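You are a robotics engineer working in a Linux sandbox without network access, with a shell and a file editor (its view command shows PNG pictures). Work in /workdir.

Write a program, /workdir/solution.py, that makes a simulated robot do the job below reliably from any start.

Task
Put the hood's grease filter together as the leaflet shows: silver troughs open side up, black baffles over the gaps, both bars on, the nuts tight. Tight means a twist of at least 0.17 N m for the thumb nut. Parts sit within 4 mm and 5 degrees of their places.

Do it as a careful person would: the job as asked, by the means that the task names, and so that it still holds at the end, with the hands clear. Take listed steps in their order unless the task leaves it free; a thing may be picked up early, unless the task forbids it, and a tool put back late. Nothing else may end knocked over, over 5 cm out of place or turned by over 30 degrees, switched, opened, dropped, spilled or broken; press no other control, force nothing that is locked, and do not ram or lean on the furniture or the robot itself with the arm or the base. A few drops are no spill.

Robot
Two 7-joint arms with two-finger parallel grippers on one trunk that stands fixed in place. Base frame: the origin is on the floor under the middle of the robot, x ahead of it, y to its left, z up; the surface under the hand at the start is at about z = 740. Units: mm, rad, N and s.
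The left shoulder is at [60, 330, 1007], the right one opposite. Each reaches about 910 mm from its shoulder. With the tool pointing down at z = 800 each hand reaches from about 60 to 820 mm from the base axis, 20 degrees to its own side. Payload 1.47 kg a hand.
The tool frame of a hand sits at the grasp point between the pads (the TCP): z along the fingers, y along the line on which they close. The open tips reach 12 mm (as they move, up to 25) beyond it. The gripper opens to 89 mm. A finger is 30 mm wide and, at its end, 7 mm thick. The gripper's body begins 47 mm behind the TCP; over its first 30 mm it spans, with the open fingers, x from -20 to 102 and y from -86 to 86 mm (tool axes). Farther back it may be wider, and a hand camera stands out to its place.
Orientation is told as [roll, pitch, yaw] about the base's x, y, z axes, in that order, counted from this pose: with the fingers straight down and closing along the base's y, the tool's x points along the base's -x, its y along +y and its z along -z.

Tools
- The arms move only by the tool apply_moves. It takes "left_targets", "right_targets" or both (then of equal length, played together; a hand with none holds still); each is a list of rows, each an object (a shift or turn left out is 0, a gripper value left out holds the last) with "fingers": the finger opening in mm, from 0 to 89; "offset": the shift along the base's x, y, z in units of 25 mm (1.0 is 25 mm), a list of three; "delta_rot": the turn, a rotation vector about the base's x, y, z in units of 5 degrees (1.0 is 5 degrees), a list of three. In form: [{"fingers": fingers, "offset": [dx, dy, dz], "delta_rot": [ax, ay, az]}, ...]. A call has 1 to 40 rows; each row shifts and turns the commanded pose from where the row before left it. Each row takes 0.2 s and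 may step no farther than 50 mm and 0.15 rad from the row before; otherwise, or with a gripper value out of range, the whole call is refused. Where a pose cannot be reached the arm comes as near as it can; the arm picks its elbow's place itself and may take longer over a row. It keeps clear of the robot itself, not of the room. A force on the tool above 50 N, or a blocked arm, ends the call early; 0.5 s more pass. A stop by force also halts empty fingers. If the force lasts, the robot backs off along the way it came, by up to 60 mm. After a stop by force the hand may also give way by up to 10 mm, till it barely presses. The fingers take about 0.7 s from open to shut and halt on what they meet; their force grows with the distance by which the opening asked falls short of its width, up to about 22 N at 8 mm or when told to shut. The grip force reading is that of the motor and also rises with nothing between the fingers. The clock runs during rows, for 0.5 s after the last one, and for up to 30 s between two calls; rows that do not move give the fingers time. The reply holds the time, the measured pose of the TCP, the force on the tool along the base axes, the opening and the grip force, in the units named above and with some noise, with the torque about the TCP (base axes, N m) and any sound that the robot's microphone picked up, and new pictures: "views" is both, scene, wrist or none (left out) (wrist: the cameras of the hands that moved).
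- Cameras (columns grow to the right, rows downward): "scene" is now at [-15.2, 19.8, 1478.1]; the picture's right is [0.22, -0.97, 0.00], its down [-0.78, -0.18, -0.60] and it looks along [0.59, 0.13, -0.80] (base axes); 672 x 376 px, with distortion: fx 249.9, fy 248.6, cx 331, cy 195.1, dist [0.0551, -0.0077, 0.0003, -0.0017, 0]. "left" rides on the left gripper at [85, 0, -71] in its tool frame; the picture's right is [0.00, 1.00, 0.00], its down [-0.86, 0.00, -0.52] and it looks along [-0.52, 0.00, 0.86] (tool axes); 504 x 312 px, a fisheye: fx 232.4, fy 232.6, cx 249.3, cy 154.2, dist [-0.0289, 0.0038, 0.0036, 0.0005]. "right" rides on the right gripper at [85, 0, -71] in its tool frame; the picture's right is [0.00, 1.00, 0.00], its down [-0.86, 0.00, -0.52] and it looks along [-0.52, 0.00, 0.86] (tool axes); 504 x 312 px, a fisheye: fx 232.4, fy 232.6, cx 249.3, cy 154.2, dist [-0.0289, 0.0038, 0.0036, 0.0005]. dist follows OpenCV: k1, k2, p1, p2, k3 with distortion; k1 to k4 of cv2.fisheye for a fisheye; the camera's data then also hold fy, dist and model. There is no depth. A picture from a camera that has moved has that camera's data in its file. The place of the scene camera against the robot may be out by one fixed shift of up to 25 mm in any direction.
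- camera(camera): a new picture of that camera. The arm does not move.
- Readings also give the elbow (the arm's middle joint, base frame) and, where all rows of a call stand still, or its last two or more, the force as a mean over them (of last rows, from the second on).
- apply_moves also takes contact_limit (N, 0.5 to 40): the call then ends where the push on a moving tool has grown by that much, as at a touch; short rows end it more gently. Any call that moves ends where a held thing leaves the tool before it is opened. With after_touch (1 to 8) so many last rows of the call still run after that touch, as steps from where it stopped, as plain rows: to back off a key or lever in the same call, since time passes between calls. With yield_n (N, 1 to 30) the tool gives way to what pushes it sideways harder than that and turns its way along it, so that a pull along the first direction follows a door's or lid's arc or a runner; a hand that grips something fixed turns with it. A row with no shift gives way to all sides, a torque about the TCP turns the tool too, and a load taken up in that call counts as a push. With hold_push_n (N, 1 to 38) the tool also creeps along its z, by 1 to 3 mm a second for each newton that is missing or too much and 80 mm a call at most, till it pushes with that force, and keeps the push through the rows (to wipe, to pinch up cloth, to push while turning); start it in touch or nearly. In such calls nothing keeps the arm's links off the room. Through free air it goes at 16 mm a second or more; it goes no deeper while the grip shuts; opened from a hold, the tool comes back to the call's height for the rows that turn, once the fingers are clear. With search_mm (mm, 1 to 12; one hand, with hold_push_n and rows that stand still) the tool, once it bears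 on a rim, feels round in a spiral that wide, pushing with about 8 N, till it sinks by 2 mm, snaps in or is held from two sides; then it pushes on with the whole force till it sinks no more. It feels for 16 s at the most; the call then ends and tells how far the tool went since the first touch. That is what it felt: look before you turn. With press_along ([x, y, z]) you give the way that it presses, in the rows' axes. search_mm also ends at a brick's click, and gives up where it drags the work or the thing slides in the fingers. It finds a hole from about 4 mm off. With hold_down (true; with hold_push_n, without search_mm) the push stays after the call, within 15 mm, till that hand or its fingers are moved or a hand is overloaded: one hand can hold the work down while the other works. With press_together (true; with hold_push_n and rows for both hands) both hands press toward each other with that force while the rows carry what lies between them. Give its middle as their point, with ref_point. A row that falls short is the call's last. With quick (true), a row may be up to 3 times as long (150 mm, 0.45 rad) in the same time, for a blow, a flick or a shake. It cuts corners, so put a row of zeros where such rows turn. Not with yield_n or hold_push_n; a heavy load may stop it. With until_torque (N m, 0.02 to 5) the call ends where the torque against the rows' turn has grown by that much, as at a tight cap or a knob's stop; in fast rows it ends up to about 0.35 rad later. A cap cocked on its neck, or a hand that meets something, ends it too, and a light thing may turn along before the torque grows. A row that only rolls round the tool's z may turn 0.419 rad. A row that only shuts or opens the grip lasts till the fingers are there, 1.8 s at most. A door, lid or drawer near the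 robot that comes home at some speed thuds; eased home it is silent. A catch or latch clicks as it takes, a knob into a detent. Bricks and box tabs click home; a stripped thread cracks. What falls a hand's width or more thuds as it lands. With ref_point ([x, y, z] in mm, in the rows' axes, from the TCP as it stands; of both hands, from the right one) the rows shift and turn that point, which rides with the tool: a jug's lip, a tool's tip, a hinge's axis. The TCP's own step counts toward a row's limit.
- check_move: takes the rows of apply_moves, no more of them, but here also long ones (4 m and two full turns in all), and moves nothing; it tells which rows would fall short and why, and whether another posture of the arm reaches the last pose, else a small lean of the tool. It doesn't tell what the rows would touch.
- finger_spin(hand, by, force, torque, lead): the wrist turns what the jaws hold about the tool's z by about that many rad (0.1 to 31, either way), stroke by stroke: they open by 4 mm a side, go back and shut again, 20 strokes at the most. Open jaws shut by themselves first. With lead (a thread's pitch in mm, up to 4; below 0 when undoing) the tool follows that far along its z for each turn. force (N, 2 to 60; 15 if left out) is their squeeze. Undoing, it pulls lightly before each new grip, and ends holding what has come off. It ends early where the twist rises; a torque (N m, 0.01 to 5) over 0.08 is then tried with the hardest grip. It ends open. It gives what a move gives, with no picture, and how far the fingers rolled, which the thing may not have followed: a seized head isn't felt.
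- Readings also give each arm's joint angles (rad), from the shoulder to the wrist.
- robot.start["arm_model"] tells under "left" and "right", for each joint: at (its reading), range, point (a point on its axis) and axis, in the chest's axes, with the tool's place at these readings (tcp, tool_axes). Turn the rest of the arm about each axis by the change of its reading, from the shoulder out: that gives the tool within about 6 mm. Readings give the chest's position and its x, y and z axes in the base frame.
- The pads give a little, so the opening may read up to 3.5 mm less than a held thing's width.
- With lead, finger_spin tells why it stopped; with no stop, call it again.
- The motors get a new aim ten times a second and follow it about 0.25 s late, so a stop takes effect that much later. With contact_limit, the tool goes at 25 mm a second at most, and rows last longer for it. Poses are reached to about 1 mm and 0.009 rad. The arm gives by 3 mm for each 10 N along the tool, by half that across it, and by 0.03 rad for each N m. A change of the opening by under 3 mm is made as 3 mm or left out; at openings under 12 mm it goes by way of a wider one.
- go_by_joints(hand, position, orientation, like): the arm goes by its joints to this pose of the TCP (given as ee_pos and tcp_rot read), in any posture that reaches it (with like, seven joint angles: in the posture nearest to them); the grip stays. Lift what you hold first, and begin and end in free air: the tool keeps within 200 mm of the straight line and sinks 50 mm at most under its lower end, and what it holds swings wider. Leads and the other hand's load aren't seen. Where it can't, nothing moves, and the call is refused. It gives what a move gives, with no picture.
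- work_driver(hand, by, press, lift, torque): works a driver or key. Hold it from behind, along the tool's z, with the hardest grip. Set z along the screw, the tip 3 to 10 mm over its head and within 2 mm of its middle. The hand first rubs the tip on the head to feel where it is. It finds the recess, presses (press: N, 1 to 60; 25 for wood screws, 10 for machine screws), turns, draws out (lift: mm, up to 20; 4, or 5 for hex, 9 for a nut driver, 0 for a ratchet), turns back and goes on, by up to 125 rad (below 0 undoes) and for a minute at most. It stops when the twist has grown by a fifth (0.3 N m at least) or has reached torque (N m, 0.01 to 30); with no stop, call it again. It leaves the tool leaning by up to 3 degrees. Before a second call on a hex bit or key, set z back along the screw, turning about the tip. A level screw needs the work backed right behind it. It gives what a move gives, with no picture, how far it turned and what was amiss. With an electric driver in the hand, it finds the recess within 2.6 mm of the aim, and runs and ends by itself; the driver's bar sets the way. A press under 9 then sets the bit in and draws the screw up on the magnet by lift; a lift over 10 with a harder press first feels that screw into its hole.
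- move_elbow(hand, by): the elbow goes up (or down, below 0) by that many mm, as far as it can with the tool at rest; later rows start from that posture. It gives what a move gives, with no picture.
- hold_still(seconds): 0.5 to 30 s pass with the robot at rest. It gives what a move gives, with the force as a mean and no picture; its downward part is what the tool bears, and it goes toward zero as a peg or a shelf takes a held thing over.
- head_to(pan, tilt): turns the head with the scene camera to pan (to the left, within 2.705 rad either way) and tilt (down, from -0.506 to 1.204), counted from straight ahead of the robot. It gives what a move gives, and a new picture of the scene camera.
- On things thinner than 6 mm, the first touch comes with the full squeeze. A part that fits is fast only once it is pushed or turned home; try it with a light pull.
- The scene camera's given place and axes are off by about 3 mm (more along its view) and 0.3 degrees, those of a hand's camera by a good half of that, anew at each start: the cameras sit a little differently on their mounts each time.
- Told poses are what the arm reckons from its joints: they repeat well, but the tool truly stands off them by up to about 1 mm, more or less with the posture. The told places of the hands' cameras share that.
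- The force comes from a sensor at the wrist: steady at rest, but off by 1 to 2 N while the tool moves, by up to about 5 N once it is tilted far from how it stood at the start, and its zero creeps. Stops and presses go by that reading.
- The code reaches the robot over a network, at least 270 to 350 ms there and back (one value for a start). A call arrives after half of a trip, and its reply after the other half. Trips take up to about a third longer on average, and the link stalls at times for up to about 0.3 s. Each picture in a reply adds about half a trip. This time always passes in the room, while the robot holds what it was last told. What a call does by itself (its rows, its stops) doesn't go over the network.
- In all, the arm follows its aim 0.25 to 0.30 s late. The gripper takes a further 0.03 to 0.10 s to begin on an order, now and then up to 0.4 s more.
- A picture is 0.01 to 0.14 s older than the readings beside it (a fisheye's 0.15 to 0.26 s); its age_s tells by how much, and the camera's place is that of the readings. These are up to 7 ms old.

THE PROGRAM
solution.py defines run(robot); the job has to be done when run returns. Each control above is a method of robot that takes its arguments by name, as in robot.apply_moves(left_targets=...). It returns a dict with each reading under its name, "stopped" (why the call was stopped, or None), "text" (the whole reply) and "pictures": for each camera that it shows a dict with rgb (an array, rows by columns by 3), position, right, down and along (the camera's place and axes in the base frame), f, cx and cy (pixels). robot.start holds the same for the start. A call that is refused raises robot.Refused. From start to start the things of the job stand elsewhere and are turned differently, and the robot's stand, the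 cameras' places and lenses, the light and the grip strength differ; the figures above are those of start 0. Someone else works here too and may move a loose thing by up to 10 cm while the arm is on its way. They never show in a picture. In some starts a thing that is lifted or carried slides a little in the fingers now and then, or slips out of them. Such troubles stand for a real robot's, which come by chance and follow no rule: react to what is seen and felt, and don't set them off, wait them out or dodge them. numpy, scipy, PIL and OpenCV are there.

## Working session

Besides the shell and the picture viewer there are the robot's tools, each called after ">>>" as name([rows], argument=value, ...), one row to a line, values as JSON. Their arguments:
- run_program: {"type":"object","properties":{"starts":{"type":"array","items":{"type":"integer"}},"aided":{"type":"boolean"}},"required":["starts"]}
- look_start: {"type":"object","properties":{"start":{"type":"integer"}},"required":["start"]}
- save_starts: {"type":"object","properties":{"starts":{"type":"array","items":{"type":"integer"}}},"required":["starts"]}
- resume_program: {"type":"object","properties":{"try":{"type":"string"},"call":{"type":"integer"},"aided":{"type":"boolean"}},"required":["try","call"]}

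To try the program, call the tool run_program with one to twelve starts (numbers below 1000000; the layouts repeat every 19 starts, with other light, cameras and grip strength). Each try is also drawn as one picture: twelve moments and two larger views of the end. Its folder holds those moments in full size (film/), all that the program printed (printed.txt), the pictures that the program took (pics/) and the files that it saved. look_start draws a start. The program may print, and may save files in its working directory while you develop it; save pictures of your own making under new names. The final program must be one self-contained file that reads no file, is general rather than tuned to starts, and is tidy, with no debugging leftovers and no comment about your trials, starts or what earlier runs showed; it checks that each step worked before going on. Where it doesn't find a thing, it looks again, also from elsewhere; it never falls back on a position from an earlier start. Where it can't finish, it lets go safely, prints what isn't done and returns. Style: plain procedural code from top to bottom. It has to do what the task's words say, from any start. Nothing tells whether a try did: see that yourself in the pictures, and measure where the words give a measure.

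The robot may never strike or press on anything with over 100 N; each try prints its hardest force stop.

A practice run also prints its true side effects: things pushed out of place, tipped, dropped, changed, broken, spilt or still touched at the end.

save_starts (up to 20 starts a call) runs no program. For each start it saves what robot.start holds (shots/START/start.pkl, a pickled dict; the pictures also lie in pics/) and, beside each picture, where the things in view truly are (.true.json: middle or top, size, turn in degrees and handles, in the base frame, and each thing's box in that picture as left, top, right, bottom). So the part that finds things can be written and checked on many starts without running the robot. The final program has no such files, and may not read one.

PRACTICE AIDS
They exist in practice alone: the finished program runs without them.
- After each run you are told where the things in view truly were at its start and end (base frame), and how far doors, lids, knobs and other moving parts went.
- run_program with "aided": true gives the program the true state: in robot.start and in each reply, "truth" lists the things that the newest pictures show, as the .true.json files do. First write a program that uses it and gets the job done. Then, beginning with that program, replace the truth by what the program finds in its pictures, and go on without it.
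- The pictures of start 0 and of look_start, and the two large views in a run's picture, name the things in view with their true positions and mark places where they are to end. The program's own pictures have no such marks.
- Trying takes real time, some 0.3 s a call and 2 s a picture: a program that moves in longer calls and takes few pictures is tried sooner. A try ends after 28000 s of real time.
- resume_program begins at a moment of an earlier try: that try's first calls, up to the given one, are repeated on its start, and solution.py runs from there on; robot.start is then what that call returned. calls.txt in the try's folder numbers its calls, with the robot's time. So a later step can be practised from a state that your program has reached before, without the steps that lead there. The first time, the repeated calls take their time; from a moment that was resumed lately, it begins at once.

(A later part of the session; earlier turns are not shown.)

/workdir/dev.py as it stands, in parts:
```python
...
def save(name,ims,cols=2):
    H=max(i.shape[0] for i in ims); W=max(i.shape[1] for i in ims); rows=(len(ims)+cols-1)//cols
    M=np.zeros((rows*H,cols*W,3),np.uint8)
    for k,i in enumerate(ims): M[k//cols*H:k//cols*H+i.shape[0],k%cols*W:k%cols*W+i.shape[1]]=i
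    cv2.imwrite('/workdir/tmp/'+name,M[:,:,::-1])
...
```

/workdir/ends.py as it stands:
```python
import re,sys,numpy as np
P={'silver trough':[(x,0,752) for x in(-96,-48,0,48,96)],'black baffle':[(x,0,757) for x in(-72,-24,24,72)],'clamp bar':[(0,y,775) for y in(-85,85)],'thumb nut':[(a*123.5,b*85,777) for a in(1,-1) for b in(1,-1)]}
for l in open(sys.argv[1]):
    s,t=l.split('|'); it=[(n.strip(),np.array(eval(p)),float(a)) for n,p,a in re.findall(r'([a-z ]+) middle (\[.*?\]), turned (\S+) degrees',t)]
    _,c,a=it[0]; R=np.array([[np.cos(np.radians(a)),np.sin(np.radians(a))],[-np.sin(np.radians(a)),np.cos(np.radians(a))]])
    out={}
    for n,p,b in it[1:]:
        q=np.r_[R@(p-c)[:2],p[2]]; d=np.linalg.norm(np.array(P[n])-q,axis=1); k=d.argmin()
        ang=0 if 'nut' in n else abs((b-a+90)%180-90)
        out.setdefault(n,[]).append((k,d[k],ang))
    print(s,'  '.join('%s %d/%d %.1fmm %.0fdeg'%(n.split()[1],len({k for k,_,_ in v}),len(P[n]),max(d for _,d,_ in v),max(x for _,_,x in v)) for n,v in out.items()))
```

```bash
cd /workdir && cat > tmp/e051.txt <<'EOF'
535|filter frame middle [677.0, 91.0, 759.0], turned -83.0 degrees; silver trough middle [665.0, 186.0, 752.0], turned 97.0 degrees; silver trough middle [671.0, 138.0, 752.0], turned 97.0 degrees; silver trough middle [677.0, 91.0, 752.0], turned 97.0 degrees; silver trough middle [683.0, 43.0, 752.0], turned 97.0 degrees; silver trough middle [688.0, -5.0, 752.0], turned 97.0 degrees; black baffle middle [686.0, 18.0, 757.0], turned -83.0 degrees; black baffle middle [680.0, 66.0, 757.0], turned -83.0 degrees; black baffle middle [668.0, 162.0, 757.0], turned 97.0 degrees; black baffle middle [674.0, 114.0, 757.0], turned -83.0 degrees; clamp bar middle [761.0, 101.0, 775.0], turned 97.0 degrees; clamp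 bar middle [593.0, 81.0, 775.0], turned -83.0 degrees; thumb nut middle [578.0, 202.0, 777.0], turned -113.0 degrees; thumb nut middle [747.0, 223.0, 777.0], turned 174.0 degrees; thumb nut middle [608.0, -42.0, 777.0], turned -70.0 degrees; thumb nut middle [777.0, -21.0, 777.0], turned -86.0 degrees
536|filter frame middle [627.0, 39.0, 759.0], turned -169.0 degrees; silver trough middle [720.0, 57.0, 752.0], turned 11.0 degrees; silver trough middle [673.0, 48.0, 752.0], turned 11.0 degrees; silver trough middle [626.0, 40.0, 752.0], turned 11.0 degrees; silver trough middle [533.0, 21.0, 752.0], turned 11.0 degrees; silver trough middle [579.0, 30.0, 752.0], turned 11.0 degrees; black baffle middle [698.0, 53.0, 757.0], turned 11.0 degrees; black baffle middle [650.0, 43.0, 757.0], turned 11.0 degrees; black baffle middle [603.0, 34.0, 757.0], turned 10.0 degrees; black baffle middle [556.0, 26.0, 757.0], turned -169.0 degrees; clamp bar middle [611.0, 122.0, 775.0], turned 11.0 degrees; clamp bar middle [643.0, -44.0, 775.0], turned 11.0 degrees; thumb nut middle [764.0, -21.0, 777.0], turned -38.0 degrees; thumb nut middle [522.0, -67.0, 777.0], turned -139.0 degrees; thumb nut middle [490.0, 100.0, 777.0], turned 168.0 degrees; thumb nut middle [731.0, 146.0, 777.0], turned 73.0 degrees
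537|filter frame middle [569.0, 94.0, 759.0], turned -89.0 degrees; silver trough middle [569.0, 191.0, 752.0], turned 91.0 degrees; silver trough middle [568.0, 143.0, 752.0], turned 91.0 degrees; silver trough middle [570.0, 95.0, 752.0], turned 91.0 degrees; silver trough middle [571.0, 47.0, 752.0], turned 91.0 degrees; silver trough middle [571.0, -2.0, 752.0], turned 91.0 degrees; black baffle middle [571.0, 22.0, 757.0], turned -89.0 degrees; black baffle middle [570.0, 70.0, 757.0], turned -89.0 degrees; black baffle middle [570.0, 118.0, 757.0], turned -89.0 degrees; black baffle middle [569.0, 167.0, 757.0], turned 91.0 degrees; clamp bar middle [654.0, 96.0, 775.0], turned -89.0 degrees; clamp bar middle [484.0, 93.0, 775.0], turned 91.0 degrees; thumb nut middle [652.0, 219.0, 777.0], turned -37.0 degrees; thumb nut middle [656.0, -27.0, 777.0], turned 87.0 degrees; thumb nut middle [486.0, -30.0, 777.0], turned -131.0 degrees; thumb nut middle [482.0, 216.0, 777.0], turned -161.0 degrees
538|filter frame middle [593.0, 39.0, 759.0], turned -90.0 degrees; silver trough middle [594.0, 136.0, 752.0], turned 90.0 degrees; silver trough middle [594.0, 88.0, 752.0], turned 90.0 degrees; silver trough middle [594.0, 39.0, 752.0], turned 90.0 degrees; silver trough middle [594.0, -9.0, 752.0], turned 90.0 degrees; silver trough middle [593.0, -57.0, 752.0], turned 90.0 degrees; black baffle middle [593.0, -33.0, 757.0], turned -90.0 degrees; black baffle middle [593.0, 14.0, 757.0], turned -90.0 degrees; black baffle middle [594.0, 62.0, 757.0], turned -90.0 degrees; black baffle middle [594.0, 111.0, 757.0], turned -90.0 degrees; clamp bar middle [679.0, 39.0, 775.0], turned -90.0 degrees; clamp bar middle [508.0, 40.0, 775.0], turned 90.0 degrees; thumb nut middle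 [507.0, -83.0, 777.0], turned 3.0 degrees; thumb nut middle [677.0, -84.0, 777.0], turned -4.0 degrees; thumb nut middle [509.0, 163.0, 777.0], turned 12.0 degrees; thumb nut middle [679.0, 162.0, 777.0], turned 66.0 degrees
539|filter frame middle [583.0, 57.0, 759.0], turned -175.0 degrees; silver trough middle [678.0, 65.0, 752.0], turned -175.0 degrees; silver trough middle [631.0, 60.0, 752.0], turned 5.0 degrees; silver trough middle [583.0, 56.0, 752.0], turned 5.0 degrees; silver trough middle [535.0, 53.0, 752.0], turned 5.0 degrees; silver trough middle [488.0, 48.0, 752.0], turned 5.0 degrees; black baffle middle [655.0, 64.0, 757.0], turned 6.0 degrees; black baffle middle [608.0, 60.0, 757.0], turned 5.0 degrees; black baffle middle [560.0, 54.0, 757.0], turned 5.0 degrees; black baffle middle [512.0, 50.0, 757.0], turned -175.0 degrees; clamp bar middle [575.0, 142.0, 775.0], turned 6.0 degrees; clamp bar middle [591.0, -28.0, 775.0], turned 5.0 degrees; thumb nut middle [452.0, 130.0, 777.0], turned 83.0 degrees; thumb nut middle [713.0, -17.0, 777.0], turned -21.0 degrees; thumb nut middle [697.0, 153.0, 777.0], turned 128.0 degrees; thumb nut middle [468.0, -39.0, 777.0], turned -100.0 degrees
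540|filter frame middle [580.0, 43.0, 759.0], turned -6.0 degrees; silver trough middle [675.0, 33.0, 752.0], turned -6.0 degrees; silver trough middle [628.0, 38.0, 752.0], turned -6.0 degrees; silver trough middle [580.0, 44.0, 752.0], turned -6.0 degrees; silver trough middle [532.0, 48.0, 752.0], turned -6.0 degrees; silver trough middle [485.0, 53.0, 752.0], turned -6.0 degrees; black baffle middle [603.0, 41.0, 757.0], turned -6.0 degrees; black baffle middle [555.0, 46.0, 757.0], turned -6.0 degrees; black baffle middle [510.0, 51.0, 757.0], turned -6.0 degrees; black baffle middle [652.0, 36.0, 757.0], turned 174.0 degrees; clamp bar middle [590.0, 127.0, 775.0], turned -6.0 degrees; clamp bar middle [571.0, -41.0, 775.0], turned -6.0 degrees; thumb nut middle [449.0, -29.0, 777.0], turned -21.0 degrees; thumb nut middle [694.0, -54.0, 777.0], turned -71.0 degrees; thumb nut middle [712.0, 115.0, 777.0], turned -35.0 degrees; thumb nut middle [467.0, 141.0, 777.0], turned 50.0 degrees
541|filter frame middle [598.0, -68.0, 759.0], turned -92.0 degrees; silver trough middle [602.0, 28.0, 752.0], turned 88.0 degrees; silver trough middle [601.0, -21.0, 752.0], turned 88.0 degrees; silver trough middle [598.0, -69.0, 752.0], turned 88.0 degrees; silver trough middle [595.0, -165.0, 752.0], turned -92.0 degrees; silver trough middle [596.0, -117.0, 752.0], turned -92.0 degrees; black baffle middle [596.0, -142.0, 757.0], turned 88.0 degrees; black baffle middle [598.0, -94.0, 757.0], turned -92.0 degrees; black baffle middle [600.0, -46.0, 757.0], turned -92.0 degrees; black baffle middle [602.0, 3.0, 757.0], turned 88.0 degrees; clamp bar middle [513.0, -65.0, 775.0], turned -92.0 degrees; clamp bar middle [683.0, -72.0, 775.0], turned 88.0 degrees; thumb nut middle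 [678.0, -195.0, 777.0], turned -105.0 degrees; thumb nut middle [688.0, 51.0, 777.0], turned 144.0 degrees; thumb nut middle [518.0, 58.0, 777.0], turned -10.0 degrees; thumb nut middle [508.0, -188.0, 777.0], turned 20.0 degrees
553|filter frame middle [650.0, 10.0, 759.0], turned 164.0 degrees; silver trough middle [742.0, -17.0, 752.0], turned -16.0 degrees; silver trough middle [696.0, -3.0, 752.0], turned -16.0 degrees; silver trough middle [650.0, 10.0, 752.0], turned -16.0 degrees; silver trough middle [604.0, 23.0, 752.0], turned -16.0 degrees; silver trough middle [559.0, 36.0, 752.0], turned -16.0 degrees; black baffle middle [719.0, -10.0, 757.0], turned -16.0 degrees; black baffle middle [673.0, 4.0, 757.0], turned -16.0 degrees; black baffle middle [626.0, 17.0, 757.0], turned 164.0 degrees; black baffle middle [580.0, 31.0, 757.0], turned -16.0 degrees; clamp bar middle [673.0, 92.0, 775.0], turned 164.0 degrees; clamp bar middle [626.0, -71.0, 775.0], turned -16.0 degrees; thumb nut middle [556.0, 126.0, 777.0], turned -9.0 degrees; thumb nut middle [792.0, 57.0, 777.0], turned -158.0 degrees; thumb nut middle [745.0, -106.0, 777.0], turned -96.0 degrees; thumb nut middle [509.0, -37.0, 777.0], turned -83.0 degrees
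572|filter frame middle [650.0, 3.0, 759.0], turned 161.0 degrees; silver trough middle [740.0, -28.0, 752.0], turned -19.0 degrees; silver trough middle [694.0, -13.0, 752.0], turned -19.0 degrees; silver trough middle [649.0, 2.0, 752.0], turned -19.0 degrees; silver trough middle [604.0, 18.0, 752.0], turned -19.0 degrees; silver trough middle [559.0, 33.0, 752.0], turned -19.0 degrees; black baffle middle [717.0, -21.0, 757.0], turned -19.0 degrees; black baffle middle [673.0, -5.0, 757.0], turned -19.0 degrees; black baffle middle [628.0, 10.0, 757.0], turned 161.0 degrees; black baffle middle [582.0, 26.0, 757.0], turned -19.0 degrees; clamp bar middle [677.0, 83.0, 775.0], turned 161.0 degrees; clamp bar middle [623.0, -78.0, 775.0], turned -18.0 degrees; thumb nut middle [793.0, 44.0, 777.0], turned -9.0 degrees; thumb nut middle [506.0, -39.0, 777.0], turned -86.0 degrees; thumb nut middle [739.0, -117.0, 777.0], turned -12.0 degrees; thumb nut middle [560.0, 122.0, 777.0], turned 73.0 degrees
590|filter frame middle [577.0, 14.0, 759.0], turned 11.0 degrees; silver trough middle [671.0, 32.0, 752.0], turned -169.0 degrees; silver trough middle [624.0, 22.0, 752.0], turned 11.0 degrees; silver trough middle [576.0, 14.0, 752.0], turned 11.0 degrees; silver trough middle [529.0, 5.0, 752.0], turned 11.0 degrees; silver trough middle [483.0, -4.0, 752.0], turned -169.0 degrees; black baffle middle [648.0, 27.0, 757.0], turned -170.0 degrees; black baffle middle [601.0, 18.0, 757.0], turned 10.0 degrees; black baffle middle [553.0, 9.0, 757.0], turned -169.0 degrees; black baffle middle [505.0, 0.0, 757.0], turned 11.0 degrees; clamp bar middle [562.0, 97.0, 775.0], turned 11.0 degrees; clamp bar middle [592.0, -70.0, 775.0], turned 11.0 degrees; thumb nut middle [440.0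, 75.0, 777.0], turned -112.0 degrees; thumb nut middle [471.0, -92.0, 777.0], turned -50.0 degrees; thumb nut middle [682.0, 120.0, 777.0], turned 157.0 degrees; thumb nut middle [713.0, -47.0, 777.0], turned 161.0 degrees
608|filter frame middle [594.0, 92.0, 759.0], turned 94.0 degrees; silver trough middle [589.0, 188.0, 752.0], turned 94.0 degrees; silver trough middle [600.0, -4.0, 752.0], turned -86.0 degrees; silver trough middle [592.0, 140.0, 752.0], turned 94.0 degrees; silver trough middle [594.0, 92.0, 752.0], turned 94.0 degrees; silver trough middle [597.0, 44.0, 752.0], turned 94.0 degrees; black baffle middle [599.0, 19.0, 757.0], turned -86.0 degrees; black baffle middle [596.0, 68.0, 757.0], turned -86.0 degrees; black baffle middle [590.0, 166.0, 757.0], turned 94.0 degrees; black baffle middle [592.0, 117.0, 757.0], turned 94.0 degrees; clamp bar middle [678.0, 98.0, 775.0], turned -86.0 degrees; clamp bar middle [509.0, 87.0, 775.0], turned 94.0 degrees; thumb nut middle [501.0, 209.0, 777.0], turned -85.0 degrees; thumb nut middle [671.0, 220.0, 777.0], turned 58.0 degrees; thumb nut middle [518.0, -37.0, 777.0], turned 101.0 degrees; thumb nut middle [687.0, -25.0, 777.0], turned 66.0 degrees
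626|filter frame middle [579.0, 45.0, 759.0], turned -88.0 degrees; silver trough middle [576.0, 141.0, 752.0], turned 92.0 degrees; silver trough middle [578.0, 93.0, 752.0], turned 92.0 degrees; silver trough middle [579.0, 45.0, 752.0], turned 92.0 degrees; silver trough middle [580.0, -3.0, 752.0], turned 92.0 degrees; silver trough middle [582.0, -51.0, 752.0], turned 92.0 degrees; black baffle middle [582.0, -29.0, 757.0], turned -88.0 degrees; black baffle middle [580.0, 20.0, 757.0], turned -88.0 degrees; black baffle middle [578.0, 68.0, 757.0], turned -88.0 degrees; black baffle middle [577.0, 117.0, 757.0], turned -88.0 degrees; clamp bar middle [663.0, 48.0, 775.0], turned -88.0 degrees; clamp bar middle [494.0, 42.0, 775.0], turned 92.0 degrees; thumb nut middle [490.0, 165.0, 777.0], turned -68.0 degrees; thumb nut middle [669.0, -75.0, 777.0], turned -91.0 degrees; thumb nut middle [499.0, -81.0, 777.0], turned -29.0 degrees; thumb nut middle [659.0, 171.0, 777.0], turned 147.0 degrees
EOF
python3 ends.py tmp/e051.txt; md5sum solution.py runs/051_start535/solution.py
cat runs/05[01]_start*/printed.txt | sed 's/in row [0-9]*//; s/left\b\(.\{0,5\}\)\(arm\|hand\)/X\1\2/g; s/right/X/g' | sort | uniq -c | sort -rn
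echo; grep -c "left the tool" runs/05[01]_start*/printed.txt | grep -v ":0"; grep -l Setback runs/05[01]_start*/printed.txt | wc -l
for d in runs/05[01]_start*; do echo -n "$(basename $d | sed 's/.*start//')%19=$(( $(basename $d | sed 's/.*start//') % 19 )) "; done; echo; ls runs/051_start541/pics | tail -5; ls runs/051_start541/film
```

```text
535 trough 5/5 1.0mm 0deg  baffle 4/4 1.6mm 0deg  bar 2/2 0.5mm 0deg  nut 4/4 1.3mm 0deg
536 trough 5/5 1.4mm 0deg  baffle 4/4 0.8mm 1deg  bar 2/2 0.5mm 0deg  nut 4/4 1.2mm 0deg
537 trough 5/5 2.0mm 0deg  baffle 4/4 1.6mm 0deg  bar 2/2 0.5mm 0deg  nut 4/4 1.0mm 0deg
538 trough 5/5 1.4mm 0deg  baffle 4/4 1.4mm 0deg  bar 2/2 1.0mm 0deg  nut 4/4 1.8mm 0deg
539 trough 5/5 1.2mm 0deg  baffle 4/4 1.4mm 1deg  bar 2/2 0.7mm 1deg  nut 4/4 1.7mm 0deg
540 trough 5/5 1.0mm 0deg  baffle 4/4 1.7mm 0deg  bar 2/2 1.2mm 0deg  nut 4/4 1.1mm 0deg
541 trough 5/5 1.6mm 0deg  baffle 4/4 2.3mm 0deg  bar 2/2 1.0mm 0deg  nut 4/4 1.6mm 0deg
553 trough 5/5 1.4mm 0deg  baffle 4/4 1.4mm 0deg  bar 2/2 0.9mm 0deg  nut 4/4 1.3mm 0deg
572 trough 5/5 1.4mm 0deg  baffle 4/4 1.2mm 0deg  bar 2/2 0.9mm 1deg  nut 4/4 1.9mm 0deg
590 trough 5/5 1.2mm 0deg  baffle 4/4 1.3mm 1deg  bar 2/2 1.3mm 0deg  nut 4/4 1.8mm 0deg
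608 trough 5/5 1.7mm 0deg  baffle 4/4 2.4mm 0deg  bar 2/2 1.0mm 0deg  nut 4/4 1.4mm 0deg
626 trough 5/5 0.7mm 0deg  baffle 4/4 2.1mm 0deg  bar 2/2 0.9mm 0deg  nut 4/4 0.9mm 0deg
af07449ea928abac66a842d75de32786  solution.py
af07449ea928abac66a842d75de32786  runs/051_start535/solution.py
     24 The filter is assembled and its nuts are tight.
     12 Setback: the X arm was stopped: stopped  (X hand): the held thing left the tool; the commanded pose is now the measured one
      6 Setback: the trough is not where it was seen
      3 Setback: the fingers did not get hold of the trough
      3 Setback: the fingers did not get hold of the nut
      2 Setback: the trough is no longer where it was
      2 Setback: the fingers met something on their way to the trough
      2 Setback: the fingers did not get hold of the baffle
      1 Setback: the bar is not where it was seen
      1 Setback: the baffle is not where it was seen
      1 Setback: a trough does not sit in its place

runs/050_start524/printed.txt:2
runs/050_start527/printed.txt:3
runs/050_start531/printed.txt:3
runs/051_start541/printed.txt:3
runs/051_start553/printed.txt:1
14
523%19=10 524%19=11 525%19=12 526%19=13 527%19=14 528%19=15 529%19=16 530%19=17 531%19=18 532%19=0 533%19=1 534%19=2 535%19=3 536%19=4 537%19=5 538%19=6 539%19=7 540%19=8 541%19=9 553%19=2 572%19=2 590%19=1 608%19=0 626%19=18 
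852_left.png
856_right.json
856_right.png
858_right.json
858_right.png
00_0s.png
01_66s.png
02_117s.png
03_190s.png
04_307s.png
05_481s.png
06_662s.png
07_861s.png
08_1064s.png
09_1333s.png
10_1701s.png
11_2114s.png
```

```bash
cd /workdir && python3 - <<'EOF'
from PIL import Image
a=[Image.open(f'runs/051_start541/pics/{n}_right.png').convert('RGB') for n in (856,858)]
W=Image.new('RGB',(1008,312))
for i,x in enumerate(a): W.paste(x,(504*i,0))
W.resize((1512,468),Image.LANCZOS).save('tmp/end541.png')
EOF
python3 -c "import ast;ast.parse(open('/workdir/solution.py').read());print('ok')"; grep -n "open(\|pickle\|truth" solution.py
```

```text
ok
```

View /workdir/tmp/end541.png

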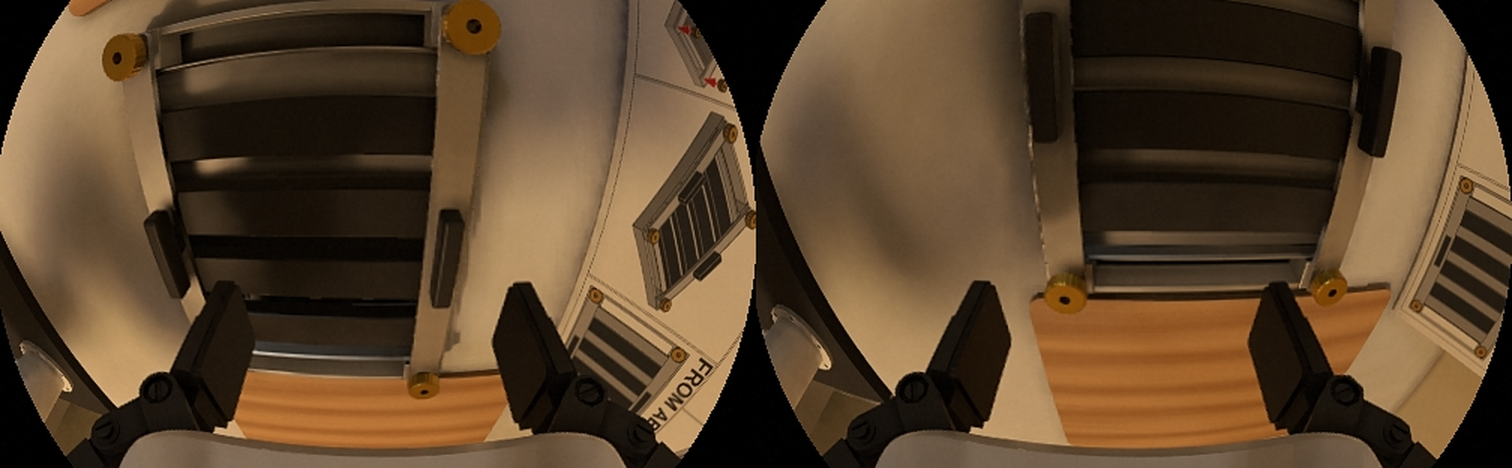

